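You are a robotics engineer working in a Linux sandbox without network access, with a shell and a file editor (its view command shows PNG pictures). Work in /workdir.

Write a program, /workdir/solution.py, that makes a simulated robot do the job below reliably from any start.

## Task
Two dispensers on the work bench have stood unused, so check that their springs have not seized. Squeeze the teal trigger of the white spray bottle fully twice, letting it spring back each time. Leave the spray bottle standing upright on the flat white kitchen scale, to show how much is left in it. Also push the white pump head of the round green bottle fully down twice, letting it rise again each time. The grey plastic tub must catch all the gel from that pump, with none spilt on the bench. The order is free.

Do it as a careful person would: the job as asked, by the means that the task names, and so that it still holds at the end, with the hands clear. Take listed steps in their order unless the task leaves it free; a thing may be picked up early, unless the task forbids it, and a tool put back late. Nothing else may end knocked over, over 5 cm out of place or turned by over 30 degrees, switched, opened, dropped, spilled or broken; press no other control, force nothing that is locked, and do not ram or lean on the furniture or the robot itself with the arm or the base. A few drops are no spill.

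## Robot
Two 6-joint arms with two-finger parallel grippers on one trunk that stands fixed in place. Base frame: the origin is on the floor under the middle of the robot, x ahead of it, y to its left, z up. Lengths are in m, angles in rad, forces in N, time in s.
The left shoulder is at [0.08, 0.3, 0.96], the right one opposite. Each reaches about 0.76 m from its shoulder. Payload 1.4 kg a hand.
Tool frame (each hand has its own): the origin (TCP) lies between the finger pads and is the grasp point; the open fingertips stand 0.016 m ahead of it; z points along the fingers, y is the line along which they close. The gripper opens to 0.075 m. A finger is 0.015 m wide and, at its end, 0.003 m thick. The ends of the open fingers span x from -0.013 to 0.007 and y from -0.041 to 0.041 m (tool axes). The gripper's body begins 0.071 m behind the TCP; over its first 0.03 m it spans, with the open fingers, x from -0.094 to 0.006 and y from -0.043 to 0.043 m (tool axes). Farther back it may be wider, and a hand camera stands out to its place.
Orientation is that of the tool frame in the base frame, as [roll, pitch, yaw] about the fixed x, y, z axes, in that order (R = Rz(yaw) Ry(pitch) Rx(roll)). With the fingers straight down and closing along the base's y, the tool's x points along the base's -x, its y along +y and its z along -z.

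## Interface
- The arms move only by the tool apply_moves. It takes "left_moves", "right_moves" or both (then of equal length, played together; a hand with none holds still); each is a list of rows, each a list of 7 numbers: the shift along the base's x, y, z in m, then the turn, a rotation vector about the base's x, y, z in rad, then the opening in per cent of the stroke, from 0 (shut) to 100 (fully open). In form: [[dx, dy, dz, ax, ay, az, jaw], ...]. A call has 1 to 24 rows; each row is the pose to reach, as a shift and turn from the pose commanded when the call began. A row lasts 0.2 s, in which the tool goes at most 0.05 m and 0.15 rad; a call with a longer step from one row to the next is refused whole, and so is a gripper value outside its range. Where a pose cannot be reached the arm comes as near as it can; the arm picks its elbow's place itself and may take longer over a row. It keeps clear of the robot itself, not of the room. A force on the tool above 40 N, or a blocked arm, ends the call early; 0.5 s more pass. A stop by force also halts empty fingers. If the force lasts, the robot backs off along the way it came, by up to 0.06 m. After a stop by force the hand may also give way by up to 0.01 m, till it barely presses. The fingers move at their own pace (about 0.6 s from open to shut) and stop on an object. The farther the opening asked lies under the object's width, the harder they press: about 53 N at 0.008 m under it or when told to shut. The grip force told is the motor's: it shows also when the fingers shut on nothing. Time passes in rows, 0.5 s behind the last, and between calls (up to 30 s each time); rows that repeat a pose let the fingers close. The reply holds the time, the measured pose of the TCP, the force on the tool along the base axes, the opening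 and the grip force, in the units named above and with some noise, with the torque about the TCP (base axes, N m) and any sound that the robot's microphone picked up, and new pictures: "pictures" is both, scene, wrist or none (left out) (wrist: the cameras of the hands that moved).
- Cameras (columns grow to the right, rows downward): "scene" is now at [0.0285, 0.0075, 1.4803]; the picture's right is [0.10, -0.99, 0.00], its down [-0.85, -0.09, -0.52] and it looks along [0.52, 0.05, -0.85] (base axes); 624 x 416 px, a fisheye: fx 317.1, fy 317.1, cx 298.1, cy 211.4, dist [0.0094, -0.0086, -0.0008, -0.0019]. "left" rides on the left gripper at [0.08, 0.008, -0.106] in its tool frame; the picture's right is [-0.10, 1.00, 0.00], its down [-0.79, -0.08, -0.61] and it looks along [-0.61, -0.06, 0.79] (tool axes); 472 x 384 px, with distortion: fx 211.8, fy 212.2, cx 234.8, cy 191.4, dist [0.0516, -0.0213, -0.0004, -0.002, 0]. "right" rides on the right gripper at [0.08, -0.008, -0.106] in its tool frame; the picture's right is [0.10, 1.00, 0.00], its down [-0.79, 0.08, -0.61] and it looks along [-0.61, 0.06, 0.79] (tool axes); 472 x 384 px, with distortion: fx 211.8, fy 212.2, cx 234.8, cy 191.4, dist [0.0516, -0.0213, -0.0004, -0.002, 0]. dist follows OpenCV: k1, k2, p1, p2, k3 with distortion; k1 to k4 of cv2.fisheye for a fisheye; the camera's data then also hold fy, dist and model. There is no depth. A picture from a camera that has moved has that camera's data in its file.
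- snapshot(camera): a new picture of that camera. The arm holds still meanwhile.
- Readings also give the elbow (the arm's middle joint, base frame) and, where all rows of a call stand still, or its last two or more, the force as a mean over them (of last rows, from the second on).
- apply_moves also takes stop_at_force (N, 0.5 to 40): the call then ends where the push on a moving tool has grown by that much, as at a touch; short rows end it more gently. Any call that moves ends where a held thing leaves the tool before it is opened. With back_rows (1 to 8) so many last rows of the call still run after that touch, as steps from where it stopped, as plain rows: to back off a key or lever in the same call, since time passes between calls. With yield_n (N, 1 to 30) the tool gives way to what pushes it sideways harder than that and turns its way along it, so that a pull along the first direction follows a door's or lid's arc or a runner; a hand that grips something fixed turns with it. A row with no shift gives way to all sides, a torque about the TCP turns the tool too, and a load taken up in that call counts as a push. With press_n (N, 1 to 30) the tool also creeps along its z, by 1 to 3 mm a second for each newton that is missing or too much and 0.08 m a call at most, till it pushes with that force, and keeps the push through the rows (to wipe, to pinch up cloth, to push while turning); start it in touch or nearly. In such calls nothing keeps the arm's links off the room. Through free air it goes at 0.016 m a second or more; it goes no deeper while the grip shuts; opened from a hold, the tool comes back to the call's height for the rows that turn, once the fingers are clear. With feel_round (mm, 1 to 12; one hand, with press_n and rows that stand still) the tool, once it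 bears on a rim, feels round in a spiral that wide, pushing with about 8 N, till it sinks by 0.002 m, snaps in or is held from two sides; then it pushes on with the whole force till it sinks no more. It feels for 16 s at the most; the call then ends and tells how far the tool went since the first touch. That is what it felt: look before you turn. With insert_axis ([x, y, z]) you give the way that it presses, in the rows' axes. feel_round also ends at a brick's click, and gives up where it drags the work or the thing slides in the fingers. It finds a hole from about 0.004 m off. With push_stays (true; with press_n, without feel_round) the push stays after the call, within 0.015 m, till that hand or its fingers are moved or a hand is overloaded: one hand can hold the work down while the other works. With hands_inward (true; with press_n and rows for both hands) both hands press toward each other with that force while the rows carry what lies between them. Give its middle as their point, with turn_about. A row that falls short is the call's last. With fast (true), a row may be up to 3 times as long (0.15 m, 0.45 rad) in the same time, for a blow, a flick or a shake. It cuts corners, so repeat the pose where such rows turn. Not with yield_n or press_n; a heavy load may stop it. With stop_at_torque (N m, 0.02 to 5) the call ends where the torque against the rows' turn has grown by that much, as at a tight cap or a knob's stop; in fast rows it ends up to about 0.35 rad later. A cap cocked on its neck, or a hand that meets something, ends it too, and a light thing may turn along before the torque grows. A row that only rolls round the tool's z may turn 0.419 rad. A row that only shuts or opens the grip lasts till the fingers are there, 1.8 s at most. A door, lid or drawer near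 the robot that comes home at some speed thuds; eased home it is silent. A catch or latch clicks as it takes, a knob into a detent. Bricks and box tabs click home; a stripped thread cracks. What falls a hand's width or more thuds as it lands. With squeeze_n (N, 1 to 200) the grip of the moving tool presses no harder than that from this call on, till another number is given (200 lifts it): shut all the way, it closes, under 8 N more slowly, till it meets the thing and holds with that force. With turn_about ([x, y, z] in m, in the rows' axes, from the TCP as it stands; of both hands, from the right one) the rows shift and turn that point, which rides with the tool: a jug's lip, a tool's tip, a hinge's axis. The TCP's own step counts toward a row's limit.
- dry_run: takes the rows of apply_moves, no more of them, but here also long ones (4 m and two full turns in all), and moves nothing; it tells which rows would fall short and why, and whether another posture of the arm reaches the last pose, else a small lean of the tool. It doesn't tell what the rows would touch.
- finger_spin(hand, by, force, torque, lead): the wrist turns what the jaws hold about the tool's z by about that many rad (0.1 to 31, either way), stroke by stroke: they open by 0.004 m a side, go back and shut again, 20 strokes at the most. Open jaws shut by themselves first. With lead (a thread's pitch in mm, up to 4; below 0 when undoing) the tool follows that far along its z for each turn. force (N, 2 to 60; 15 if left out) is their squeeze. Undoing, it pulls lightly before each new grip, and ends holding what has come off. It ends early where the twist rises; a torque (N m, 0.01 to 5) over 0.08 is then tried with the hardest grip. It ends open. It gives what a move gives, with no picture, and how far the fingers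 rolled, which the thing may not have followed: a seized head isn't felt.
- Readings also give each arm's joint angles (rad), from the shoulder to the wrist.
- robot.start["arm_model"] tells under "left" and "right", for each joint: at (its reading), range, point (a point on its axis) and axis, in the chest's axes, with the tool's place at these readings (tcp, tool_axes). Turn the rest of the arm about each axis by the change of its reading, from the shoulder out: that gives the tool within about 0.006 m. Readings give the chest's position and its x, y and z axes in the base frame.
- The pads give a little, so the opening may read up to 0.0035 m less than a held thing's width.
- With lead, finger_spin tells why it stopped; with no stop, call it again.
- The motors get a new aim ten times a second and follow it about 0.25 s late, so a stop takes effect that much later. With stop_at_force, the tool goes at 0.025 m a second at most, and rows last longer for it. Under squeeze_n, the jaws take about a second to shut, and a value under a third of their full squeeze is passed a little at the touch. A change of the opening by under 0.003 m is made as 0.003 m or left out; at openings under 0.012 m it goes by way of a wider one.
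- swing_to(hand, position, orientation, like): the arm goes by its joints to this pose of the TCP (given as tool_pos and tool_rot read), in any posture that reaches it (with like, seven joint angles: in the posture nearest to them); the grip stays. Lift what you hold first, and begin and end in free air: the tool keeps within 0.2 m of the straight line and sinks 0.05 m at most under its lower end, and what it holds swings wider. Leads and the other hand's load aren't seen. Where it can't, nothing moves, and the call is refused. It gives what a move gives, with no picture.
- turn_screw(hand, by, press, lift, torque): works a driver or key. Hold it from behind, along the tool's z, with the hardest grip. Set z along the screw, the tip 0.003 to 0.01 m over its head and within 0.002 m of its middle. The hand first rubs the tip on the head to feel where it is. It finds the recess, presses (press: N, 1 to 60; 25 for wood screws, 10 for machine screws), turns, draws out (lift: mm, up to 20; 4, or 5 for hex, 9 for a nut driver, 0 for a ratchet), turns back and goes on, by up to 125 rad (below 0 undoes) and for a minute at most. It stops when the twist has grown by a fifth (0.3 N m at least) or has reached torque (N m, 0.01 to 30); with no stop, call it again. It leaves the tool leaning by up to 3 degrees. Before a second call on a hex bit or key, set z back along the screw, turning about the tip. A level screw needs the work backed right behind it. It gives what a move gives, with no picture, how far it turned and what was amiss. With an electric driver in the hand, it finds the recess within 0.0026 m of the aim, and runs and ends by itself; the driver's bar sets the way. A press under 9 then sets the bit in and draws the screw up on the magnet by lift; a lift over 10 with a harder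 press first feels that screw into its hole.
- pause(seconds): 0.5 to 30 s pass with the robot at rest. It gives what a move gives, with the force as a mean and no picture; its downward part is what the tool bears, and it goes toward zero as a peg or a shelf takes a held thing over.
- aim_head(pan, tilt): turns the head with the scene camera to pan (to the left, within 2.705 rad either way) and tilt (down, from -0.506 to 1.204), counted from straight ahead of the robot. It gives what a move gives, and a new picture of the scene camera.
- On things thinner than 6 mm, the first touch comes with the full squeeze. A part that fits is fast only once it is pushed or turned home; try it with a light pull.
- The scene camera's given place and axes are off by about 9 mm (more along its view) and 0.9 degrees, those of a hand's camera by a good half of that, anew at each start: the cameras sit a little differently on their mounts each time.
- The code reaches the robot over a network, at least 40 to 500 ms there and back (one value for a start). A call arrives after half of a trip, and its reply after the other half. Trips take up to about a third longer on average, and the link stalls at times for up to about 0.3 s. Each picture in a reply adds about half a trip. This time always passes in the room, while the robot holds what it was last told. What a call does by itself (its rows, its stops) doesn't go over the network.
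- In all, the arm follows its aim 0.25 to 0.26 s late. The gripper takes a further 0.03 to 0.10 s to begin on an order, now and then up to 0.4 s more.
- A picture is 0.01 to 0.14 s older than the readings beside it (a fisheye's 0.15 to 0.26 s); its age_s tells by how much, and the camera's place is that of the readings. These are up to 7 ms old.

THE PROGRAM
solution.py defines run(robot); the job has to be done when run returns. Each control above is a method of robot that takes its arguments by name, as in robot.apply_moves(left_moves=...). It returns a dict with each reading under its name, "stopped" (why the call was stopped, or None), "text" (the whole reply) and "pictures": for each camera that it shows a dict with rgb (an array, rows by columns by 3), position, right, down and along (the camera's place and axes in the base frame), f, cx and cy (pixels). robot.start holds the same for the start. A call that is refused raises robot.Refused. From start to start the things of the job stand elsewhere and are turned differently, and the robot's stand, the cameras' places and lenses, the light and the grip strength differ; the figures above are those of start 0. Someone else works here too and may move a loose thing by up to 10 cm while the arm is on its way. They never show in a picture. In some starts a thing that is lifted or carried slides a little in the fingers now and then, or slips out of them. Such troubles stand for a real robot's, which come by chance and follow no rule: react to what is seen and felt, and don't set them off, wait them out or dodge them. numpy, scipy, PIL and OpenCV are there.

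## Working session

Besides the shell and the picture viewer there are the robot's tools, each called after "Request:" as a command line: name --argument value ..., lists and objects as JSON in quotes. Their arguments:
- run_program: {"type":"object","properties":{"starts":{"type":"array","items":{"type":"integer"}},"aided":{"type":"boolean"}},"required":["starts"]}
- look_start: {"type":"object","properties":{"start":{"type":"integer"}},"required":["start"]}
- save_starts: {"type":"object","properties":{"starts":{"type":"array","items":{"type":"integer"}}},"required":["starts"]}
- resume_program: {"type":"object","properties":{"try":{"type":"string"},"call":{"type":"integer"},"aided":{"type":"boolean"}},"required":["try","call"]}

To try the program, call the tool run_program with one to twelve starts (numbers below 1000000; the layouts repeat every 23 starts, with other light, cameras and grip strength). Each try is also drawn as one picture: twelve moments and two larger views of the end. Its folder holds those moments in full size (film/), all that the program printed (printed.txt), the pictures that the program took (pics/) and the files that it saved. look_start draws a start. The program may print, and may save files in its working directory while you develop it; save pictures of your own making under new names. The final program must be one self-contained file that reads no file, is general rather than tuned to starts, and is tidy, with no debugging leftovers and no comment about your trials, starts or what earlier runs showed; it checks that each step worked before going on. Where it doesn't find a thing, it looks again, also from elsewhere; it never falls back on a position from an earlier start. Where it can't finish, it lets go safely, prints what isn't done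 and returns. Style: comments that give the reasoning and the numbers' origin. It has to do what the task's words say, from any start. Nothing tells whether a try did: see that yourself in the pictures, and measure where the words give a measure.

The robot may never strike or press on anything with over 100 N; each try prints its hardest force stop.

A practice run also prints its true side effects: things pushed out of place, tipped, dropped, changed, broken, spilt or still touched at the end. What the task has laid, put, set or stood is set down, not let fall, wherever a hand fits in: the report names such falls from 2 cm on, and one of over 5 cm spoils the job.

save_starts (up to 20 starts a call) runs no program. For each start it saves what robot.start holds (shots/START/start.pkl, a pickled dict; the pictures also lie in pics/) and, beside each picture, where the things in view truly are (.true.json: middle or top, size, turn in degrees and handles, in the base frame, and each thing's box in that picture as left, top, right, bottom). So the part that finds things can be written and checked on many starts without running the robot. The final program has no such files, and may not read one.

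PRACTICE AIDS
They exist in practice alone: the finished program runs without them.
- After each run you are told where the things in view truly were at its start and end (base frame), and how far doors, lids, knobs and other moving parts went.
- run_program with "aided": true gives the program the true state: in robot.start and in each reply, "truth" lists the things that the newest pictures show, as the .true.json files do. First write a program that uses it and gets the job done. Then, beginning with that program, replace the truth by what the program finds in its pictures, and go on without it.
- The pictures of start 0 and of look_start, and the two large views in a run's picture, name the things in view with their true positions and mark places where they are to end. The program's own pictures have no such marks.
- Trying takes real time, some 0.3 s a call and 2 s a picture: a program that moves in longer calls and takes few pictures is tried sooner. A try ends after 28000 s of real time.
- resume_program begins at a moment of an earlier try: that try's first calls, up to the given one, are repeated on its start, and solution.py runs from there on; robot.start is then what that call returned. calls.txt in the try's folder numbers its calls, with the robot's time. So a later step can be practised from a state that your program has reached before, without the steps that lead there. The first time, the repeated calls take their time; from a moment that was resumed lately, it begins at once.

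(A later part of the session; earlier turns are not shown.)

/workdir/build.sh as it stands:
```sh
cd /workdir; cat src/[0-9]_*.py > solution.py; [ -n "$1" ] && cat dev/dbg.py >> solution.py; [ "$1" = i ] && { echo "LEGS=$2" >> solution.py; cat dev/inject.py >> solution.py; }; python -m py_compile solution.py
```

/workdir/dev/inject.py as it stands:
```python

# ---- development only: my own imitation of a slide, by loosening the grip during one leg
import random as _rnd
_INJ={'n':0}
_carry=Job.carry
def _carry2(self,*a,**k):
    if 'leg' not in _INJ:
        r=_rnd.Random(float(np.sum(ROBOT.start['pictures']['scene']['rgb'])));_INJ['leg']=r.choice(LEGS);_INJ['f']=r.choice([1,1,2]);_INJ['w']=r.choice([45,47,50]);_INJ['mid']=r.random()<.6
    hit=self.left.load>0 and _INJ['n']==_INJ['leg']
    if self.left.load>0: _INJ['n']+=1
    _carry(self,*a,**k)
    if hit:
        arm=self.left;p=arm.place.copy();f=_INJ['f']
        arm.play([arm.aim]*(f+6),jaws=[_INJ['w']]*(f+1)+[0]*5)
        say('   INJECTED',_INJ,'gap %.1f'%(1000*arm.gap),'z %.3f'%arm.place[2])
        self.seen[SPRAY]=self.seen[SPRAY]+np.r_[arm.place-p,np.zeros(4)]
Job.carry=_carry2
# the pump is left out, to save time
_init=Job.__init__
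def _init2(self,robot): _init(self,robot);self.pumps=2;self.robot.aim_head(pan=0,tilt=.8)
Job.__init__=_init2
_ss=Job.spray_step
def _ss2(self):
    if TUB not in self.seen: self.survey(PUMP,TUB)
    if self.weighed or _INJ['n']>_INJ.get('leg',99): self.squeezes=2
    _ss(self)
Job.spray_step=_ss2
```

Request:
run_program --starts '[518,530,522,533,538,540,545,547]' --aided true

```text
start 518: the program ran to its end; ended at 174 s after 137 calls; force stops 0; side effects: none; picture: runs/070_start518/film.png
truly, at the start (base frame, m): spray bottle trigger middle [0.447, 0.091, 1.085], turned to -0.0 degrees (shut 0.0, open 20.0); spray bottle middle [0.474, 0.067, 0.995], turned -42.0 degrees; kitchen scale pan top [0.548, 0.26, 0.878], turned -90.0 degrees; stain gel pump middle [0.592, -0.15, 1.038], slid to -0.0 (shut 0.0, open 0.013); kitchen scale tare button middle [0.444, 0.205, 0.879], slid to -0.0 (shut 0.0, open 0.002); kitchen scale middle [0.53, 0.26, 0.869], turned -90.0 degrees; drip tub middle [0.57, -0.2, 0.91], turned 90.0 degrees; stain gel pump bottle middle [0.57, -0.15, 0.934], turned 90.0 degrees; sponge middle [0.7, 0.32, 0.876]; face cloth middle [0.53, 0.679, 0.863], its own corners [[0.621, 0.572, 0.863], [0.638, 0.768, 0.863], [0.442, 0.783, 0.863], [0.422, 0.59, 0.864]], 100% lying open; docket pad middle [0.72, -0.42, 0.864], turned -90.0 degrees; enamel bowl middle [0.82, 0.23, 0.888], turned 90.0 degrees; dosing cup middle [0.82, 0.4, 0.898], turned -90.0 degrees; soap end middle [0.76, 0.06, 0.863], turned 110.0 degrees
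truly, at the end (base frame, m): spray bottle trigger middle [0.516, 0.293, 1.103], turned to -0.0 degrees (shut 0.0, open 20.0); spray bottle middle [0.538, 0.264, 1.013], turned -53.0 degrees; stain gel pump middle [0.592, -0.15, 1.038], slid to -0.0 (shut 0.0, open 0.013); kitchen scale middle [0.53, 0.26, 0.869], turned -90.0 degrees; stain gel pump bottle middle [0.57, -0.15, 0.934], turned 90.0 degrees; drip tub middle [0.57, -0.2, 0.91], turned 90.0 degrees; sponge middle [0.7, 0.32, 0.876]; docket pad middle [0.72, -0.42, 0.864], turned -90.0 degrees
truly, parts that move: spray bottle trigger turns from 0 (shut) to 20 (open) degrees: -0 at the start, -0 to 20 on the way, -0 at the end; stain gel pump slides from 0 (shut) to 13 (open) mm: -0 at the start, -0 to 13 on the way, -0 at the end; kitchen scale tare button slides from 0 (shut) to 2 (open) mm: -0 at the start, -0 to -0 on the way, -0 at the end; bobble remover switch turns from 0 (shut) to 50 (open) degrees: -0 at the start, -0 to -0 on the way, -0 at the end
before stroke true -0.0 mm
stroke true 13.0 mm
before stroke true -0.0 mm
stroke true 13.0 mm
squeeze jaw 60 true 20.0 deg
squeeze jaw 60 true 20.0 deg
done

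start 530: the program ran to its end; ended at 195 s after 155 calls; force stops 0; side effects: none; picture: runs/070_start530/film.png
truly, at the start (base frame, m): spray bottle middle [0.511, 0.033, 0.995], turned 171.0 degrees; kitchen scale pan top [0.598, 0.26, 0.878], turned -90.0 degrees; stain gel pump middle [0.642, -0.15, 1.038], slid to -0.0 (shut 0.0, open 0.013); kitchen scale middle [0.58, 0.26, 0.869], turned -90.0 degrees; drip tub middle [0.62, -0.2, 0.91], turned 90.0 degrees; stain gel pump bottle middle [0.62, -0.15, 0.934], turned 90.0 degrees; sponge middle [0.75, 0.32, 0.876]; soap end middle [0.78, 0.13, 0.867], turned 60.0 degrees; face cloth middle [0.58, 0.679, 0.863], its own corners [[0.671, 0.572, 0.863], [0.688, 0.768, 0.863], [0.492, 0.783, 0.863], [0.472, 0.59, 0.864]], 100% lying open
truly, at the end (base frame, m): spray bottle trigger middle [0.61, 0.225, 1.103], turned to -0.0 degrees (shut 0.0, open 20.0); spray bottle middle [0.593, 0.257, 1.013], turned 119.0 degrees; kitchen scale pan top [0.598, 0.26, 0.878], turned -90.0 degrees; stain gel pump middle [0.641, -0.15, 1.038], slid to -0.0 (shut 0.0, open 0.013); kitchen scale middle [0.58, 0.26, 0.869], turned -90.0 degrees; drip tub middle [0.62, -0.2, 0.91], turned 90.0 degrees; stain gel pump bottle middle [0.619, -0.15, 0.934], turned 90.0 degrees
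truly, parts that move: stain gel pump slides from 0 (shut) to 13 (open) mm: -0 at the start, -0 to 12.9 on the way, -0 at the end; spray bottle trigger turns from 0 (shut) to 20 (open) degrees: -0 at the start, -0 to 20 on the way, -0 at the end; bobble remover switch turns from 0 (shut) to 50 (open) degrees: -0 at the start, -0 to -0 on the way, -0 at the end
before stroke true -0.0 mm
stroke true 12.9 mm
before stroke true -0.0 mm
setback: the right arm was stopped: stopped in row 3 (right hand): the arm was blocked (hand on something outside); the commanded pose is now the measured one
stroke true 12.9 mm
squeeze jaw 60 true 20.0 deg
squeeze jaw 60 true 20.0 deg
done

start 522: the program ran to its end; ended at 186 s after 118 calls; force stops 0; side effects: none; picture: runs/070_start522/film.png
truly, at the start (base frame, m): spray bottle trigger middle [0.518, 0.175, 1.085], turned to -0.0 degrees (shut 0.0, open 20.0); spray bottle middle [0.534, 0.142, 0.995], turned -64.0 degrees; kitchen scale pan top [0.498, 0.31, 0.878], turned -90.0 degrees; stain gel pump middle [0.542, -0.1, 1.038], slid to -0.0 (shut 0.0, open 0.013); kitchen scale tare button middle [0.394, 0.255, 0.879], slid to -0.0 (shut 0.0, open 0.002); drip tub middle [0.52, -0.15, 0.91], turned 90.0 degrees; kitchen scale middle [0.48, 0.31, 0.869], turned -90.0 degrees; stain gel pump bottle middle [0.52, -0.1, 0.934], turned 90.0 degrees; sponge middle [0.65, 0.37, 0.876]; rubber stamp middle [0.67, -0.51, 0.899], turned -90.0 degrees; knitted wool mat middle [0.828, -0.178, 0.863], its own corners [[0.919, -0.275, 0.863], [0.911, -0.078, 0.863], [0.742, -0.083, 0.863], [0.75, -0.28, 0.863]], 100% lying open; bobble remover middle [0.79, -0.02, 0.914], turned -90.0 degrees
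truly, at the end (base frame, m): spray bottle trigger middle [0.463, 0.345, 1.103], turned to -0.0 degrees (shut 0.0, open 20.0); spray bottle middle [0.487, 0.318, 1.013], turned -47.0 degrees; kitchen scale pan top [0.498, 0.31, 0.878], turned -90.0 degrees; stain gel pump middle [0.542, -0.1, 1.038], slid to -0.0 (shut 0.0, open 0.013); kitchen scale middle [0.48, 0.31, 0.869], turned -90.0 degrees; drip tub middle [0.52, -0.15, 0.91], turned 90.0 degrees; stain gel pump bottle middle [0.52, -0.1, 0.934], turned 90.0 degrees; sponge middle [0.65, 0.37, 0.876]; docket pad middle [0.67, -0.37, 0.864], turned -90.0 degrees; rubber stamp middle [0.67, -0.51, 0.899], turned -90.0 degrees; soap end middle [0.68, 0.18, 0.867], turned 60.0 degrees
truly, parts that move: spray bottle trigger turns from 0 (shut) to 20 (open) degrees: -0 at the start, -0 to 20 on the way, -0 at the end; stain gel pump slides from 0 (shut) to 13 (open) mm: -0 at the start, -0 to 13 on the way, -0 at the end; kitchen scale tare button slides from 0 (shut) to 2 (open) mm: -0 at the start, -0 to -0 on the way, -0 at the end; bobble remover switch turns from 0 (shut) to 50 (open) degrees: -0 at the start, -0 to -0 on the way, -0 at the end
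before stroke true -0.0 mm
stroke true 13.0 mm
before stroke true -0.0 mm
stroke true 13.0 mm
squeeze jaw 60 true 20.0 deg
squeeze jaw 60 true 20.0 deg
done

start 533: the program ran to its end; ended at 282 s after 197 calls; force stops 0; side effects: none; picture: runs/070_start533/film.png
truly, at the start (base frame, m): spray bottle trigger middle [0.552, 0.019, 1.085], turned to -0.0 degrees (shut 0.0, open 20.0); spray bottle middle [0.532, 0.05, 0.995], turned 123.0 degrees; kitchen scale pan top [0.598, 0.21, 0.878], turned -90.0 degrees; stain gel pump middle [0.642, -0.2, 1.038], slid to -0.0 (shut 0.0, open 0.013); kitchen scale middle [0.58, 0.21, 0.869], turned -90.0 degrees; drip tub middle [0.62, -0.25, 0.91], turned 90.0 degrees; stain gel pump bottle middle [0.62, -0.2, 0.934], turned 90.0 degrees; sponge middle [0.75, 0.27, 0.876]; face cloth middle [0.58, 0.629, 0.863], its own corners [[0.671, 0.522, 0.863], [0.688, 0.718, 0.863], [0.492, 0.733, 0.863], [0.472, 0.54, 0.864]], 100% lying open
truly, at the end (base frame, m): spray bottle trigger middle [0.617, 0.18, 1.103], turned to -0.0 degrees (shut 0.0, open 20.0); spray bottle middle [0.606, 0.215, 1.013], turned 108.0 degrees; kitchen scale pan top [0.598, 0.21, 0.878], turned -90.0 degrees; stain gel pump middle [0.642, -0.2, 1.038], slid to -0.0 (shut 0.0, open 0.013); kitchen scale middle [0.58, 0.21, 0.869], turned -90.0 degrees; stain gel pump bottle middle [0.62, -0.2, 0.934], turned 90.0 degrees; drip tub middle [0.62, -0.25, 0.91], turned 90.0 degrees
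truly, parts that move: spray bottle trigger turns from 0 (shut) to 20 (open) degrees: -0 at the start, -0 to 20 on the way, -0 at the end; stain gel pump slides from 0 (shut) to 13 (open) mm: -0 at the start, -0 to 13 on the way, -0 at the end; kitchen scale tare button slides from 0 (shut) to 2 (open) mm: -0 at the start, -0 to -0 on the way, -0 at the end; bobble remover switch turns from 0 (shut) to 50 (open) degrees: -0 at the start, -0 to -0 on the way, -0 at the end
before stroke true -0.0 mm
stroke true 13.0 mm
before stroke true -0.0 mm
stroke true 13.0 mm
setback: the spray bottle slides in the fingers
setback: the spray bottle slides in the fingers
squeeze jaw 60 true 20.0 deg
squeeze jaw 60 true 20.0 deg
done

start 538: the program ran to its end; ended at 177 s after 120 calls; force stops 0; side effects: none; picture: runs/070_start538/film.png
truly, at the start (base frame, m): spray bottle trigger middle [0.649, 0.017, 1.085], turned to -0.0 degrees (shut 0.0, open 20.0); spray bottle middle [0.622, 0.042, 0.995], turned 137.0 degrees; kitchen scale pan top [0.598, 0.21, 0.878], turned -90.0 degrees; stain gel pump middle [0.642, -0.2, 1.038], slid to -0.0 (shut 0.0, open 0.013); kitchen scale middle [0.58, 0.21, 0.869], turned -90.0 degrees; drip tub middle [0.62, -0.25, 0.91], turned 90.0 degrees; stain gel pump bottle middle [0.62, -0.2, 0.934], turned 90.0 degrees; sponge middle [0.75, 0.27, 0.876]; face cloth middle [0.58, 0.629, 0.863], its own corners [[0.671, 0.522, 0.863], [0.688, 0.718, 0.863], [0.492, 0.733, 0.863], [0.472, 0.54, 0.864]], 100% lying open; soap end middle [0.78, 0.08, 0.867], turned 60.0 degrees
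truly, at the end (base frame, m): spray bottle trigger middle [0.598, 0.178, 1.103], turned to -0.0 degrees (shut 0.0, open 20.0); spray bottle middle [0.589, 0.213, 1.013], turned 104.0 degrees; stain gel pump middle [0.642, -0.2, 1.038], slid to -0.0 (shut 0.0, open 0.013); stain gel pump bottle middle [0.62, -0.2, 0.934], turned 90.0 degrees; drip tub middle [0.62, -0.25, 0.91], turned 90.0 degrees; kitchen scale middle [0.58, 0.21, 0.869], turned -90.0 degrees
truly, parts that move: spray bottle trigger turns from 0 (shut) to 20 (open) degrees: -0 at the start, -0 to 20 on the way, -0 at the end; stain gel pump slides from 0 (shut) to 13 (open) mm: -0 at the start, -0 to 13 on the way, -0 at the end; kitchen scale tare button slides from 0 (shut) to 2 (open) mm: -0 at the start, -0 to -0 on the way, -0 at the end; bobble remover switch turns from 0 (shut) to 50 (open) degrees: -0 at the start, -0 to -0 on the way, -0 at the end
before stroke true -0.0 mm
stroke true 13.0 mm
before stroke true -0.0 mm
stroke true 13.0 mm
squeeze jaw 60 true 20.0 deg
squeeze jaw 60 true 20.0 deg
done

start 540: the program ran to its end; ended at 181 s after 131 calls; force stops 0; side effects: none; picture: runs/070_start540/film.png
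truly, at the start (base frame, m): spray bottle trigger middle [0.485, 0.066, 1.085], turned to -0.0 degrees (shut 0.0, open 20.0); spray bottle middle [0.483, 0.103, 0.995], turned 92.0 degrees; kitchen scale pan top [0.598, 0.26, 0.878], turned -90.0 degrees; stain gel pump middle [0.642, -0.15, 1.038], slid to -0.0 (shut 0.0, open 0.013); kitchen scale middle [0.58, 0.26, 0.869], turned -90.0 degrees; drip tub middle [0.62, -0.2, 0.91], turned 90.0 degrees; stain gel pump bottle middle [0.62, -0.15, 0.934], turned 90.0 degrees; sponge middle [0.75, 0.32, 0.876]; face cloth middle [0.58, 0.679, 0.863], its own corners [[0.671, 0.572, 0.863], [0.688, 0.768, 0.863], [0.492, 0.783, 0.863], [0.472, 0.59, 0.864]], 100% lying open
truly, at the end (base frame, m): spray bottle trigger middle [0.563, 0.238, 1.103], turned to -0.0 degrees (shut 0.0, open 20.0); spray bottle middle [0.594, 0.258, 1.013], turned 32.0 degrees; stain gel pump middle [0.642, -0.15, 1.038], slid to -0.0 (shut 0.0, open 0.013); kitchen scale middle [0.58, 0.26, 0.869], turned -90.0 degrees; stain gel pump bottle middle [0.62, -0.15, 0.934], turned 90.0 degrees; drip tub middle [0.62, -0.2, 0.91], turned 90.0 degrees
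truly, parts that move: spray bottle trigger turns from 0 (shut) to 20 (open) degrees: -0 at the start, -0 to 20 on the way, -0 at the end; stain gel pump slides from 0 (shut) to 13 (open) mm: -0 at the start, -0 to 13 on the way, -0 at the end; kitchen scale tare button slides from 0 (shut) to 2 (open) mm: -0 at the start, -0 to -0 on the way, -0 at the end; bobble remover switch turns from 0 (shut) to 50 (open) degrees: -0 at the start, -0 to -0 on the way, -0 at the end
before stroke true -0.0 mm
stroke true 13.0 mm
before stroke true -0.0 mm
stroke true 13.0 mm
squeeze jaw 60 true 20.0 deg
squeeze jaw 60 true 20.0 deg
done

start 545: the program ran to its end; ended at 229 s after 157 calls; force stops 0; side effects: none; picture: runs/070_start545/film.png
truly, at the start (base frame, m): spray bottle trigger middle [0.518, 0.175, 1.085], turned to -0.0 degrees (shut 0.0, open 20.0); spray bottle middle [0.534, 0.142, 0.995], turned -64.0 degrees; kitchen scale pan top [0.498, 0.31, 0.878], turned -90.0 degrees; stain gel pump middle [0.542, -0.1, 1.038], slid to -0.0 (shut 0.0, open 0.013); kitchen scale tare button middle [0.394, 0.255, 0.879], slid to -0.0 (shut 0.0, open 0.002); drip tub middle [0.52, -0.15, 0.91], turned 90.0 degrees; kitchen scale middle [0.48, 0.31, 0.869], turned -90.0 degrees; stain gel pump bottle middle [0.52, -0.1, 0.934], turned 90.0 degrees; sponge middle [0.65, 0.37, 0.876]; knitted wool mat middle [0.828, -0.178, 0.863], its own corners [[0.919, -0.275, 0.863], [0.911, -0.078, 0.863], [0.742, -0.083, 0.863], [0.75, -0.28, 0.863]], 100% lying open; soap end middle [0.71, 0.11, 0.863], turned 110.0 degrees; bobble remover middle [0.79, -0.02, 0.914], turned -90.0 degrees
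truly, at the end (base frame, m): spray bottle trigger middle [0.48, 0.346, 1.103], turned to -0.0 degrees (shut 0.0, open 20.0); spray bottle middle [0.503, 0.317, 1.013], turned -52.0 degrees; kitchen scale pan top [0.498, 0.31, 0.878], turned -90.0 degrees; stain gel pump middle [0.542, -0.1, 1.038], slid to -0.0 (shut 0.0, open 0.013); kitchen scale middle [0.48, 0.31, 0.869], turned -90.0 degrees; drip tub middle [0.52, -0.15, 0.91], turned 90.0 degrees; stain gel pump bottle middle [0.52, -0.1, 0.934], turned 90.0 degrees; sponge middle [0.65, 0.37, 0.876]; docket pad middle [0.67, -0.37, 0.864], turned -90.0 degrees; rubber stamp middle [0.67, -0.51, 0.899], turned -90.0 degrees; soap end middle [0.68, 0.18, 0.867], turned 60.0 degrees
truly, parts that move: spray bottle trigger turns from 0 (shut) to 20 (open) degrees: -0 at the start, -0 to 20 on the way, -0 at the end; stain gel pump slides from 0 (shut) to 13 (open) mm: -0 at the start, -0 to 13 on the way, -0 at the end; kitchen scale tare button slides from 0 (shut) to 2 (open) mm: -0 at the start, -0 to -0 on the way, -0 at the end; bobble remover switch turns from 0 (shut) to 50 (open) degrees: -0 at the start, -0 to -0 on the way, -0 at the end
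before stroke true -0.0 mm
stroke true 13.0 mm
before stroke true -0.0 mm
stroke true 13.0 mm
setback: the spray bottle slides in the fingers
squeeze jaw 60 true 20.0 deg
squeeze jaw 60 true 20.0 deg
done

start 547: the program ran to its end; ended at 229 s after 141 calls; force stops 0; side effects: none; picture: runs/070_start547/film.png
truly, at the start (base frame, m): spray bottle trigger middle [0.457, -0.003, 1.085], turned to -0.0 degrees (shut 0.0, open 20.0); spray bottle middle [0.494, 0.0, 0.995], turned 5.0 degrees; kitchen scale pan top [0.548, 0.21, 0.878], turned -90.0 degrees; stain gel pump middle [0.592, -0.2, 1.038], slid to -0.0 (shut 0.0, open 0.013); kitchen scale tare button middle [0.444, 0.155, 0.879], slid to -0.0 (shut 0.0, open 0.002); kitchen scale middle [0.53, 0.21, 0.869], turned -90.0 degrees; drip tub middle [0.57, -0.25, 0.91], turned 90.0 degrees; stain gel pump bottle middle [0.57, -0.2, 0.934], turned 90.0 degrees; sponge middle [0.7, 0.27, 0.876]; face cloth middle [0.53, 0.629, 0.863], its own corners [[0.621, 0.522, 0.863], [0.638, 0.718, 0.863], [0.442, 0.733, 0.863], [0.422, 0.54, 0.864]], 100% lying open; soap end middle [0.73, 0.08, 0.867], turned 60.0 degrees; dosing cup middle [0.82, 0.35, 0.898], turned -90.0 degrees; enamel bowl middle [0.82, 0.18, 0.888], turned 90.0 degrees; stirring paddle middle [0.72, 0.6, 0.865], turned 110.0 degrees; docket pad middle [0.72, -0.47, 0.864], turned -90.0 degrees
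truly, at the end (base frame, m): spray bottle trigger middle [0.513, 0.197, 1.103], turned to -0.0 degrees (shut 0.0, open 20.0); spray bottle middle [0.547, 0.212, 1.013], turned 25.0 degrees; stain gel pump middle [0.592, -0.2, 1.038], slid to -0.0 (shut 0.0, open 0.013); stain gel pump bottle middle [0.57, -0.2, 0.934], turned 90.0 degrees; kitchen scale middle [0.53, 0.21, 0.869], turned -90.0 degrees; drip tub middle [0.57, -0.25, 0.91], turned 90.0 degrees; sponge middle [0.7, 0.27, 0.876]; face cloth middle [0.53, 0.629, 0.863], its own corners [[0.621, 0.522, 0.863], [0.638, 0.718, 0.863], [0.442, 0.733, 0.863], [0.422, 0.54, 0.864]], 100% lying open
truly, parts that move: spray bottle trigger turns from 0 (shut) to 20 (open) degrees: -0 at the start, -0 to 20 on the way, -0 at the end; stain gel pump slides from 0 (shut) to 13 (open) mm: -0 at the start, -0 to 13 on the way, -0 at the end; kitchen scale tare button slides from 0 (shut) to 2 (open) mm: -0 at the start, -0 to -0 on the way, -0 at the end; bobble remover switch turns from 0 (shut) to 50 (open) degrees: -0 at the start, -0 to -0 on the way, -0 at the end
before stroke true -0.0 mm
stroke true 13.0 mm
before stroke true -0.0 mm
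stroke true 13.0 mm
squeeze jaw 60 true 20.0 deg
squeeze jaw 60 true 20.0 deg
done
```

```bash
cd /workdir && sh build.sh && cmp solution.py tmp/solution_final7.py && cmp solution.py runs/069_start552/solution.py && echo identical; awk 'length>120' solution.py | wc -l; grep -nE "open\(|pickle|truth|TRUTH|\.load\(|imread|start [0-9]" solution.py
```

```text
identical
0
```

Request:
run_program --starts '[553,554,555,556,557,558,559,560,561,562]' --aided false

```text
start 553: the program ran to its end; ended at 228 s after 144 calls; force stops 0; side effects: none; picture: runs/071_start553/film.png
truly, at the start (base frame, m): spray bottle middle [0.511, 0.033, 0.995], turned 171.0 degrees; kitchen scale pan top [0.598, 0.26, 0.878], turned -90.0 degrees; stain gel pump middle [0.642, -0.15, 1.038], slid to -0.0 (shut 0.0, open 0.013); kitchen scale middle [0.58, 0.26, 0.869], turned -90.0 degrees; drip tub middle [0.62, -0.2, 0.91], turned 90.0 degrees; stain gel pump bottle middle [0.62, -0.15, 0.934], turned 90.0 degrees; sponge middle [0.75, 0.32, 0.876]; soap end middle [0.78, 0.13, 0.867], turned 60.0 degrees; face cloth middle [0.58, 0.679, 0.863], its own corners [[0.671, 0.572, 0.863], [0.688, 0.768, 0.863], [0.492, 0.783, 0.863], [0.472, 0.59, 0.864]], 100% lying open
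truly, at the end (base frame, m): spray bottle trigger middle [0.616, 0.227, 1.103], turned to -0.0 degrees (shut 0.0, open 20.0); spray bottle middle [0.597, 0.259, 1.013], turned 121.0 degrees; kitchen scale pan top [0.598, 0.26, 0.878], turned -90.0 degrees; stain gel pump middle [0.641, -0.151, 1.038], slid to -0.0 (shut 0.0, open 0.013); kitchen scale middle [0.58, 0.26, 0.869], turned -90.0 degrees; drip tub middle [0.62, -0.2, 0.91], turned 90.0 degrees; stain gel pump bottle middle [0.619, -0.15, 0.934], turned 90.0 degrees
truly, parts that move: stain gel pump slides from 0 (shut) to 13 (open) mm: -0 at the start, -0 to 13 on the way, -0 at the end; bobble remover switch turns from 0 (shut) to 50 (open) degrees: -0 at the start, -0 to -0 on the way, -0 at the end; spray bottle trigger turns from 0 (shut) to 20 (open) degrees: -0 at the start, -0 to 20 on the way, -0 at the end
done

start 554: the program ran to its end; ended at 166 s after 123 calls; force stops 0; side effects: none; picture: runs/071_start554/film.png
truly, at the start (base frame, m): spray bottle trigger middle [0.6, 0.067, 1.085], turned to -0.0 degrees (shut 0.0, open 20.0); spray bottle middle [0.582, 0.099, 0.995], turned 119.0 degrees; kitchen scale pan top [0.498, 0.26, 0.878], turned -90.0 degrees; stain gel pump middle [0.542, -0.15, 1.038], slid to -0.0 (shut 0.0, open 0.013); kitchen scale tare button middle [0.394, 0.205, 0.879], slid to -0.0 (shut 0.0, open 0.002); drip tub middle [0.52, -0.2, 0.91], turned 90.0 degrees; kitchen scale middle [0.48, 0.26, 0.869], turned -90.0 degrees; stain gel pump bottle middle [0.52, -0.15, 0.934], turned 90.0 degrees; sponge middle [0.65, 0.32, 0.876]; rubber stamp middle [0.67, -0.56, 0.899], turned -90.0 degrees; face cloth middle [0.48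, 0.679, 0.863], its own corners [[0.571, 0.572, 0.863], [0.588, 0.768, 0.863], [0.392, 0.783, 0.863], [0.372, 0.59, 0.864]], 100% lying open; button blank dish middle [0.81, -0.44, 0.867], turned -90.0 degrees; knitted wool mat middle [0.828, -0.228, 0.863], its own corners [[0.919, -0.325, 0.863], [0.911, -0.128, 0.863], [0.742, -0.133, 0.863], [0.75, -0.33, 0.863]], 100% lying open
truly, at the end (base frame, m): spray bottle trigger middle [0.514, 0.227, 1.103], turned to -0.0 degrees (shut 0.0, open 20.0); spray bottle middle [0.494, 0.258, 1.013], turned 122.0 degrees; kitchen scale pan top [0.498, 0.26, 0.878], turned -90.0 degrees; stain gel pump middle [0.542, -0.15, 1.038], slid to -0.0 (shut 0.0, open 0.013); kitchen scale middle [0.48, 0.26, 0.869], turned -90.0 degrees; stain gel pump bottle middle [0.52, -0.15, 0.934], turned 90.0 degrees; drip tub middle [0.52, -0.2, 0.91], turned 90.0 degrees; sponge middle [0.65, 0.32, 0.876]; docket pad middle [0.67, -0.42, 0.864], turned -90.0 degrees; face cloth middle [0.48, 0.679, 0.863], its own corners [[0.571, 0.572, 0.863], [0.588, 0.768, 0.863], [0.392, 0.783, 0.863], [0.372, 0.59, 0.864]], 100% lying open
truly, parts that move: spray bottle trigger turns from 0 (shut) to 20 (open) degrees: -0 at the start, -0 to 20 on the way, -0 at the end; stain gel pump slides from 0 (shut) to 13 (open) mm: -0 at the start, -0 to 13 on the way, -0 at the end; kitchen scale tare button slides from 0 (shut) to 2 (open) mm: -0 at the start, -0 to -0 on the way, -0 at the end; bobble remover switch turns from 0 (shut) to 50 (open) degrees: -0 at the start, -0 to -0 on the way, -0 at the end; soap mill pusher lid turns from 0 (shut) to 100 (open) degrees: -0 at the start, -0 to -0 on the way, -0 at the end
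done

start 555: the program ran to its end; ended at 172 s after 120 calls; force stops 0; side effects: none; picture: runs/071_start555/film.png
truly, at the start (base frame, m): spray bottle trigger middle [0.506, 0.109, 1.085], turned to -0.0 degrees (shut 0.0, open 20.0); spray bottle middle [0.47, 0.119, 0.995], turned 163.0 degrees; kitchen scale pan top [0.548, 0.26, 0.878], turned -90.0 degrees; stain gel pump middle [0.592, -0.15, 1.038], slid to -0.0 (shut 0.0, open 0.013); kitchen scale tare button middle [0.444, 0.205, 0.879], slid to -0.0 (shut 0.0, open 0.002); kitchen scale middle [0.53, 0.26, 0.869], turned -90.0 degrees; drip tub middle [0.57, -0.2, 0.91], turned 90.0 degrees; sponge middle [0.7, 0.32, 0.876]; stain gel pump bottle middle [0.57, -0.15, 0.934], turned 90.0 degrees; soap end middle [0.73, 0.13, 0.867], turned 60.0 degrees; face cloth middle [0.53, 0.679, 0.863], its own corners [[0.621, 0.572, 0.863], [0.638, 0.768, 0.863], [0.442, 0.783, 0.863], [0.422, 0.59, 0.864]], 100% lying open; enamel bowl middle [0.82, 0.23, 0.888], turned 90.0 degrees; docket pad middle [0.72, -0.42, 0.864], turned -90.0 degrees; soap end middle [0.76, 0.06, 0.863], turned 110.0 degrees; dosing cup middle [0.82, 0.4, 0.898], turned -90.0 degrees
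truly, at the end (base frame, m): spray bottle trigger middle [0.574, 0.232, 1.103], turned to -0.0 degrees (shut 0.0, open 20.0); spray bottle middle [0.551, 0.26, 1.013], turned 128.0 degrees; kitchen scale pan top [0.548, 0.26, 0.878], turned -90.0 degrees; stain gel pump middle [0.592, -0.15, 1.038], slid to -0.0 (shut 0.0, open 0.013); kitchen scale middle [0.53, 0.26, 0.869], turned -90.0 degrees; stain gel pump bottle middle [0.57, -0.15, 0.934], turned 90.0 degrees; drip tub middle [0.57, -0.2, 0.91], turned 90.0 degrees; sponge middle [0.7, 0.32, 0.876]
truly, parts that move: spray bottle trigger turns from 0 (shut) to 20 (open) degrees: -0 at the start, -0 to 20 on the way, -0 at the end; stain gel pump slides from 0 (shut) to 13 (open) mm: -0 at the start, -0 to 13 on the way, -0 at the end; kitchen scale tare button slides from 0 (shut) to 2 (open) mm: -0 at the start, -0 to -0 on the way, -0 at the end; bobble remover switch turns from 0 (shut) to 50 (open) degrees: -0 at the start, -0 to -0 on the way, -0 at the end
done

start 556: the program ran to its end; ended at 173 s after 128 calls; force stops 0; side effects: none; picture: runs/071_start556/film.png
truly, at the start (base frame, m): spray bottle trigger middle [0.552, 0.019, 1.085], turned to -0.0 degrees (shut 0.0, open 20.0); spray bottle middle [0.532, 0.05, 0.995], turned 123.0 degrees; kitchen scale pan top [0.598, 0.21, 0.878], turned -90.0 degrees; stain gel pump middle [0.642, -0.2, 1.038], slid to -0.0 (shut 0.0, open 0.013); kitchen scale middle [0.58, 0.21, 0.869], turned -90.0 degrees; drip tub middle [0.62, -0.25, 0.91], turned 90.0 degrees; stain gel pump bottle middle [0.62, -0.2, 0.934], turned 90.0 degrees; sponge middle [0.75, 0.27, 0.876]; face cloth middle [0.58, 0.629,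 0.863], its own corners [[0.671, 0.522, 0.863], [0.688, 0.718, 0.863], [0.492, 0.733, 0.863], [0.472, 0.54, 0.864]], 100% lying open; soap end middle [0.78, 0.08, 0.867], turned 60.0 degrees
truly, at the end (base frame, m): spray bottle trigger middle [0.608, 0.175, 1.103], turned to -0.0 degrees (shut 0.0, open 20.0); spray bottle middle [0.593, 0.209, 1.013], turned 114.0 degrees; kitchen scale pan top [0.598, 0.21, 0.878], turned -90.0 degrees; stain gel pump middle [0.642, -0.2, 1.038], slid to -0.0 (shut 0.0, open 0.013); kitchen scale middle [0.58, 0.21, 0.869], turned -90.0 degrees; stain gel pump bottle middle [0.62, -0.2, 0.934], turned 90.0 degrees; drip tub middle [0.62, -0.25, 0.91], turned 90.0 degrees
truly, parts that move: spray bottle trigger turns from 0 (shut) to 20 (open) degrees: -0 at the start, -0 to 20 on the way, -0 at the end; stain gel pump slides from 0 (shut) to 13 (open) mm: -0 at the start, -0 to 13 on the way, -0 at the end; kitchen scale tare button slides from 0 (shut) to 2 (open) mm: -0 at the start, -0 to -0 on the way, -0 at the end; bobble remover switch turns from 0 (shut) to 50 (open) degrees: -0 at the start, -0 to -0 on the way, -0 at the end
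done

start 557: the program ran to its end; ended at 169 s after 123 calls; force stops 0; side effects: none; picture: runs/071_start557/film.png
truly, at the start (base frame, m): spray bottle trigger middle [0.451, -0.029, 1.085], turned to -0.0 degrees (shut 0.0, open 20.0); spray bottle middle [0.448, 0.008, 0.995], turned 95.0 degrees; kitchen scale pan top [0.548, 0.21, 0.878], turned -90.0 degrees; stain gel pump middle [0.592, -0.2, 1.038], slid to -0.0 (shut 0.0, open 0.013); kitchen scale tare button middle [0.444, 0.155, 0.879], slid to -0.0 (shut 0.0, open 0.002); kitchen scale middle [0.53, 0.21, 0.869], turned -90.0 degrees; drip tub middle [0.57, -0.25, 0.91], turned 90.0 degrees; stain gel pump bottle middle [0.57, -0.2, 0.934], turned 90.0 degrees; sponge middle [0.7, 0.27, 0.876]; face cloth middle [0.53, 0.629, 0.863], its own corners [[0.621, 0.522, 0.863], [0.638, 0.718, 0.863], [0.442, 0.733, 0.863], [0.422, 0.54, 0.864]], 100% lying open; soap end middle [0.73, 0.08, 0.867], turned 60.0 degrees; dosing cup middle [0.82, 0.35, 0.898], turned -90.0 degrees; enamel bowl middle [0.82, 0.18, 0.888], turned 90.0 degrees; stirring paddle middle [0.72, 0.6, 0.865], turned 110.0 degrees; docket pad middle [0.72, -0.47, 0.864], turned -90.0 degrees
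truly, at the end (base frame, m): spray bottle trigger middle [0.561, 0.179, 1.103], turned to -0.0 degrees (shut 0.0, open 20.0); spray bottle middle [0.544, 0.211, 1.013], turned 119.0 degrees; kitchen scale pan top [0.548, 0.21, 0.878], turned -90.0 degrees; stain gel pump middle [0.592, -0.2, 1.038], slid to -0.0 (shut 0.0, open 0.013); kitchen scale middle [0.53, 0.21, 0.869], turned -90.0 degrees; stain gel pump bottle middle [0.57, -0.2, 0.934], turned 90.0 degrees; drip tub middle [0.57, -0.25, 0.91], turned 90.0 degrees; sponge middle [0.7, 0.27, 0.876]; face cloth middle [0.53, 0.629, 0.863], its own corners [[0.621, 0.522, 0.863], [0.638, 0.718, 0.863], [0.442, 0.733, 0.863], [0.422, 0.54, 0.864]], 100% lying open
truly, parts that move: spray bottle trigger turns from 0 (shut) to 20 (open) degrees: -0 at the start, -0 to 20 on the way, -0 at the end; stain gel pump slides from 0 (shut) to 13 (open) mm: -0 at the start, -0 to 13 on the way, -0 at the end; kitchen scale tare button slides from 0 (shut) to 2 (open) mm: -0 at the start, -0 to -0 on the way, -0 at the end; bobble remover switch turns from 0 (shut) to 50 (open) degrees: -0 at the start, -0 to -0 on the way, -0 at the end
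done

start 558: the program ran to its end; ended at 223 s after 147 calls; force stops 0; side effects: none; picture: runs/071_start558/film.png
truly, at the start (base frame, m): spray bottle trigger middle [0.55, 0.01, 1.085], turned to -0.0 degrees (shut 0.0, open 20.0); spray bottle middle [0.563, 0.045, 0.995], turned 69.0 degrees; kitchen scale pan top [0.548, 0.26, 0.878], turned -90.0 degrees; stain gel pump middle [0.592, -0.15, 1.038], slid to -0.0 (shut 0.0, open 0.013); kitchen scale middle [0.53, 0.26, 0.869], turned -90.0 degrees; drip tub middle [0.57, -0.2, 0.91], turned 90.0 degrees; sponge middle [0.7, 0.32, 0.876]; stain gel pump bottle middle [0.57, -0.15, 0.934], turned 90.0 degrees; soap end middle [0.73, 0.13, 0.867], turned 60.0 degrees; enamel bowl middle [0.82, 0.23, 0.888], turned 90.0 degrees; docket pad middle [0.72, -0.42, 0.864], turned -90.0 degrees; dosing cup middle [0.82, 0.4, 0.898], turned -90.0 degrees
truly, at the end (base frame, m): spray bottle trigger middle [0.51, 0.229, 1.103], turned to -0.0 degrees (shut 0.0, open 20.0); spray bottle middle [0.539, 0.252, 1.013], turned 38.0 degrees; stain gel pump middle [0.592, -0.15, 1.038], slid to -0.0 (shut 0.0, open 0.013); kitchen scale middle [0.53, 0.26, 0.869], turned -90.0 degrees; stain gel pump bottle middle [0.57, -0.15, 0.934], turned 90.0 degrees; drip tub middle [0.57, -0.2, 0.91], turned 90.0 degrees; sponge middle [0.7, 0.32, 0.876]
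truly, parts that move: spray bottle trigger turns from 0 (shut) to 20 (open) degrees: -0 at the start, -0 to 20 on the way, -0 at the end; stain gel pump slides from 0 (shut) to 13 (open) mm: -0 at the start, -0 to 13 on the way, -0 at the end; kitchen scale tare button slides from 0 (shut) to 2 (open) mm: -0 at the start, -0 to -0 on the way, -0 at the end; bobble remover switch turns from 0 (shut) to 50 (open) degrees: -0 at the start, -0 to -0 on the way, -0 at the end
setback: the trigger does not spring back
done

start 559: the program ran to its end; ended at 213 s after 165 calls; force stops 0; side effects: none; picture: runs/071_start559/film.png
truly, at the start (base frame, m): spray bottle middle [0.533, 0.075, 0.995], turned 175.0 degrees; stain gel pump middle [0.592, -0.1, 1.038], slid to -0.0 (shut 0.0, open 0.013); kitchen scale tare button middle [0.444, 0.255, 0.879], slid to -0.0 (shut 0.0, open 0.002); kitchen scale middle [0.53, 0.31, 0.869], turned -90.0 degrees; drip tub middle [0.57, -0.15, 0.91], turned 90.0 degrees; sponge middle [0.7, 0.37, 0.876]; stain gel pump bottle middle [0.57, -0.1, 0.934], turned 90.0 degrees; soap end middle [0.73, 0.18, 0.867], turned 60.0 degrees; docket pad middle [0.72, -0.37, 0.864], turned -90.0 degrees; enamel bowl middle [0.82, 0.28, 0.888], turned 90.0 degrees; dosing cup middle [0.82, 0.45, 0.898], turned -90.0 degrees
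truly, at the end (base frame, m): spray bottle trigger middle [0.567, 0.284, 1.103], turned to -0.0 degrees (shut 0.0, open 20.0); spray bottle middle [0.545, 0.313, 1.013], turned 127.0 degrees; kitchen scale pan top [0.548, 0.31, 0.878], turned -90.0 degrees; stain gel pump middle [0.592, -0.1, 1.038], slid to -0.0 (shut 0.0, open 0.013); kitchen scale middle [0.53, 0.31, 0.869], turned -90.0 degrees; drip tub middle [0.57, -0.15, 0.91], turned 90.0 degrees; stain gel pump bottle middle [0.57, -0.1, 0.934], turned 90.0 degrees; sponge middle [0.7, 0.37, 0.876]
truly, parts that move: stain gel pump slides from 0 (shut) to 13 (open) mm: -0 at the start, -0 to 13 on the way, -0 at the end; kitchen scale tare button slides from 0 (shut) to 2 (open) mm: -0 at the start, -0 to -0 on the way, -0 at the end; spray bottle trigger turns from 0 (shut) to 20 (open) degrees: -0 at the start, -0 to 20 on the way, -0 at the end; bobble remover switch turns from 0 (shut) to 50 (open) degrees: -0 at the start, -0 to -0 on the way, -0 at the end
setback: the spray bottle slides in the fingers
done

start 560: the program ran to its end; ended at 206 s after 168 calls; force stops 0; side effects: none; picture: runs/071_start560/film.png
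truly, at the start (base frame, m): spray bottle trigger middle [0.657, 0.065, 1.085], turned to -0.0 degrees (shut 0.0, open 20.0); spray bottle middle [0.634, 0.093, 0.995], turned 130.0 degrees; kitchen scale pan top [0.548, 0.26, 0.878], turned -90.0 degrees; stain gel pump middle [0.592, -0.15, 1.038], slid to -0.0 (shut 0.0, open 0.013); kitchen scale middle [0.53, 0.26, 0.869], turned -90.0 degrees; drip tub middle [0.57, -0.2, 0.91], turned 90.0 degrees; sponge middle [0.7, 0.32, 0.876]; stain gel pump bottle middle [0.57, -0.15, 0.934], turned 90.0 degrees; face cloth middle [0.53, 0.679, 0.863], its own corners [[0.621, 0.572, 0.863], [0.638, 0.768, 0.863], [0.442, 0.783, 0.863], [0.422, 0.59, 0.864]], 100% lying open; enamel bowl middle [0.82, 0.23, 0.888], turned 90.0 degrees; docket pad middle [0.72, -0.42, 0.864], turned -90.0 degrees; dosing cup middle [0.82, 0.4, 0.898], turned -90.0 degrees
truly, at the end (base frame, m): spray bottle trigger middle [0.565, 0.227, 1.103], turned to -0.0 degrees (shut 0.0, open 20.0); spray bottle middle [0.547, 0.259, 1.013], turned 119.0 degrees; kitchen scale pan top [0.548, 0.26, 0.878], turned -90.0 degrees; stain gel pump middle [0.592, -0.15, 1.038], slid to -0.0 (shut 0.0, open 0.013); kitchen scale middle [0.53, 0.26, 0.869], turned -90.0 degrees; stain gel pump bottle middle [0.57, -0.15, 0.934], turned 90.0 degrees; drip tub middle [0.57, -0.2, 0.91], turned 90.0 degrees; sponge middle [0.7, 0.32, 0.876]
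truly, parts that move: spray bottle trigger turns from 0 (shut) to 20 (open) degrees: -0 at the start, -0 to 20 on the way, -0 at the end; stain gel pump slides from 0 (shut) to 13 (open) mm: -0 at the start, -0 to 13 on the way, -0 at the end; kitchen scale tare button slides from 0 (shut) to 2 (open) mm: -0 at the start, -0 to -0 on the way, -0 at the end; bobble remover switch turns from 0 (shut) to 50 (open) degrees: -0 at the start, -0 to -0 on the way, -0 at the end; soap mill pusher lid turns from 0 (shut) to 100 (open) degrees: -0 at the start, -0 to -0 on the way, -0 at the end; soap mill crank turns from 0 (shut) to 360 (open) degrees: -0 at the start, -0 to -0 on the way, -0 at the end
setback: the spray bottle slides in the fingers
done

start 561: the program ran to its end; ended at 176 s after 116 calls; force stops 0; side effects: none; picture: runs/071_start561/film.png
truly, at the start (base frame, m): spray bottle trigger middle [0.649, 0.017, 1.085], turned to -0.0 degrees (shut 0.0, open 20.0); spray bottle middle [0.622, 0.042, 0.995], turned 137.0 degrees; kitchen scale pan top [0.598, 0.21, 0.878], turned -90.0 degrees; stain gel pump middle [0.642, -0.2, 1.038], slid to -0.0 (shut 0.0, open 0.013); kitchen scale middle [0.58, 0.21, 0.869], turned -90.0 degrees; drip tub middle [0.62, -0.25, 0.91], turned 90.0 degrees; stain gel pump bottle middle [0.62, -0.2, 0.934], turned 90.0 degrees; sponge middle [0.75, 0.27, 0.876]; face cloth middle [0.58, 0.629, 0.863], its own corners [[0.671, 0.522, 0.863], [0.688, 0.718, 0.863], [0.492, 0.733, 0.863], [0.472, 0.54, 0.864]], 100% lying open
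truly, at the end (base frame, m): spray bottle trigger middle [0.608, 0.178, 1.103], turned to -0.0 degrees (shut 0.0, open 20.0); spray bottle middle [0.592, 0.211, 1.013], turned 117.0 degrees; kitchen scale pan top [0.598, 0.21, 0.878], turned -90.0 degrees; stain gel pump middle [0.642, -0.2, 1.038], slid to -0.0 (shut 0.0, open 0.013); stain gel pump bottle middle [0.62, -0.2, 0.934], turned 90.0 degrees; drip tub middle [0.62, -0.25, 0.91], turned 90.0 degrees; kitchen scale middle [0.58, 0.21, 0.869], turned -90.0 degrees
truly, parts that move: spray bottle trigger turns from 0 (shut) to 20 (open) degrees: -0 at the start, -0 to 20 on the way, -0 at the end; stain gel pump slides from 0 (shut) to 13 (open) mm: -0 at the start, -0 to 13 on the way, -0 at the end; kitchen scale tare button slides from 0 (shut) to 2 (open) mm: -0 at the start, -0 to -0 on the way, -0 at the end; bobble remover switch turns from 0 (shut) to 50 (open) degrees: -0 at the start, -0 to -0 on the way, -0 at the end
done

start 562: the program ran to its end; ended at 168 s after 120 calls; force stops 0; side effects: none; picture: runs/071_start562/film.png
truly, at the start (base frame, m): spray bottle trigger middle [0.416, 0.002, 1.085], turned to -0.0 degrees (shut 0.0, open 20.0); spray bottle middle [0.445, 0.024, 0.995], turned 38.0 degrees; kitchen scale pan top [0.498, 0.21, 0.878], turned -90.0 degrees; stain gel pump middle [0.542, -0.2, 1.038], slid to -0.0 (shut 0.0, open 0.013); kitchen scale tare button middle [0.394, 0.155, 0.879], slid to -0.0 (shut 0.0, open 0.002); kitchen scale middle [0.48, 0.21, 0.869], turned -90.0 degrees; sponge middle [0.65, 0.27, 0.876]; drip tub middle [0.52, -0.25, 0.91], turned 90.0 degrees; stain gel pump bottle middle [0.52, -0.2, 0.934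], turned 90.0 degrees; face cloth middle [0.48, 0.629, 0.863], its own corners [[0.571, 0.522, 0.863], [0.588, 0.718, 0.863], [0.392, 0.733, 0.863], [0.372, 0.54, 0.864]], 100% lying open
truly, at the end (base frame, m): spray bottle trigger middle [0.463, 0.189, 1.103], turned to -0.0 degrees (shut 0.0, open 20.0); spray bottle middle [0.493, 0.209, 1.013], turned 35.0 degrees; stain gel pump middle [0.542, -0.2, 1.038], slid to -0.0 (shut 0.0, open 0.013); stain gel pump bottle middle [0.52, -0.2, 0.934], turned 90.0 degrees; kitchen scale middle [0.48, 0.21, 0.869], turned -90.0 degrees; drip tub middle [0.52, -0.25, 0.91], turned 90.0 degrees; sponge middle [0.65, 0.27, 0.876]; face cloth middle [0.48, 0.629, 0.863], its own corners [[0.571, 0.522, 0.863], [0.588, 0.718, 0.863], [0.392, 0.733, 0.863], [0.372, 0.54, 0.864]], 100% lying open; docket pad middle [0.67, -0.47, 0.864], turned -90.0 degrees
truly, parts that move: spray bottle trigger turns from 0 (shut) to 20 (open) degrees: -0 at the start, -0 to 20 on the way, -0 at the end; stain gel pump slides from 0 (shut) to 13 (open) mm: -0 at the start, -0 to 13 on the way, -0 at the end; kitchen scale tare button slides from 0 (shut) to 2 (open) mm: -0 at the start, -0 to -0 on the way, -0 at the end; bobble remover switch turns from 0 (shut) to 50 (open) degrees: -0 at the start, -0 to -0 on the way, -0 at the end
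done
```

```bash
cd /workdir && cmp solution.py tmp/solution_final7.py && echo identical; sed -n '92,147p' runs/071_start558/calls.txt | tr '\n' ';'; echo; ls runs/071_start558/pics/*left.png | tail -16
```

```text
identical
92 135.3 s apply_moves;93 139.8 s apply_moves;94 140.7 s apply_moves;95 141.8 s aim_head;96 142.1 s snapshot;97 147.1 s apply_moves;98 147.4 s snapshot;99 152.5 s apply_moves;100 152.7 s snapshot;101 154.1 s apply_moves;102 155.0 s apply_moves;103 155.1 s snapshot;104 157.9 s apply_moves;105 158.1 s snapshot;106 159.6 s apply_moves;107 159.8 s snapshot;108 161.2 s apply_moves;109 161.4 s snapshot;110 163.1 s apply_moves;111 163.3 s snapshot;112 166.2 s apply_moves;113 168.3 s apply_moves;114 170.2 s apply_moves;115 170.3 s snapshot;116 173.1 s apply_moves;117 178.7 s apply_moves;118 180.8 s apply_moves;119 181.7 s apply_moves;120 182.8 s aim_head;121 183.1 s snapshot;122 187.7 s apply_moves;123 187.9 s snapshot;124 192.4 s apply_moves;125 193.3 s apply_moves;126 193.5 s snapshot;127 194.8 s apply_moves;128 195.7 s apply_moves;129 195.9 s snapshot;130 198.6 s apply_moves;131 199.5 s apply_moves;132 199.7 s snapshot;133 201.5 s apply_moves;134 201.6 s snapshot;135 203.0 s apply_moves;136 203.2 s snapshot;137 204.9 s apply_moves;138 205.1 s snapshot;139 207.9 s apply_moves;140 209.8 s apply_moves;141 211.7 s apply_moves;142 211.9 s snapshot;143 214.6 s apply_moves;144 220.1 s apply_moves;145 221.7 s apply_moves;146 222.8 s aim_head;147 223.1 s snapshot;
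runs/071_start558/pics/113_left.png
runs/071_start558/pics/116_left.png
runs/071_start558/pics/119_left.png
runs/071_start558/pics/121_left.png
runs/071_start558/pics/123_left.png
runs/071_start558/pics/126_left.png
runs/071_start558/pics/128_left.png
runs/071_start558/pics/133_left.png
runs/071_start558/pics/142_left.png
runs/071_start558/pics/146_left.png
runs/071_start558/pics/149_left.png
runs/071_start558/pics/152_left.png
runs/071_start558/pics/154_left.png
runs/071_start558/pics/156_left.png
runs/071_start558/pics/159_left.png
runs/071_start558/pics/163_left.png
```

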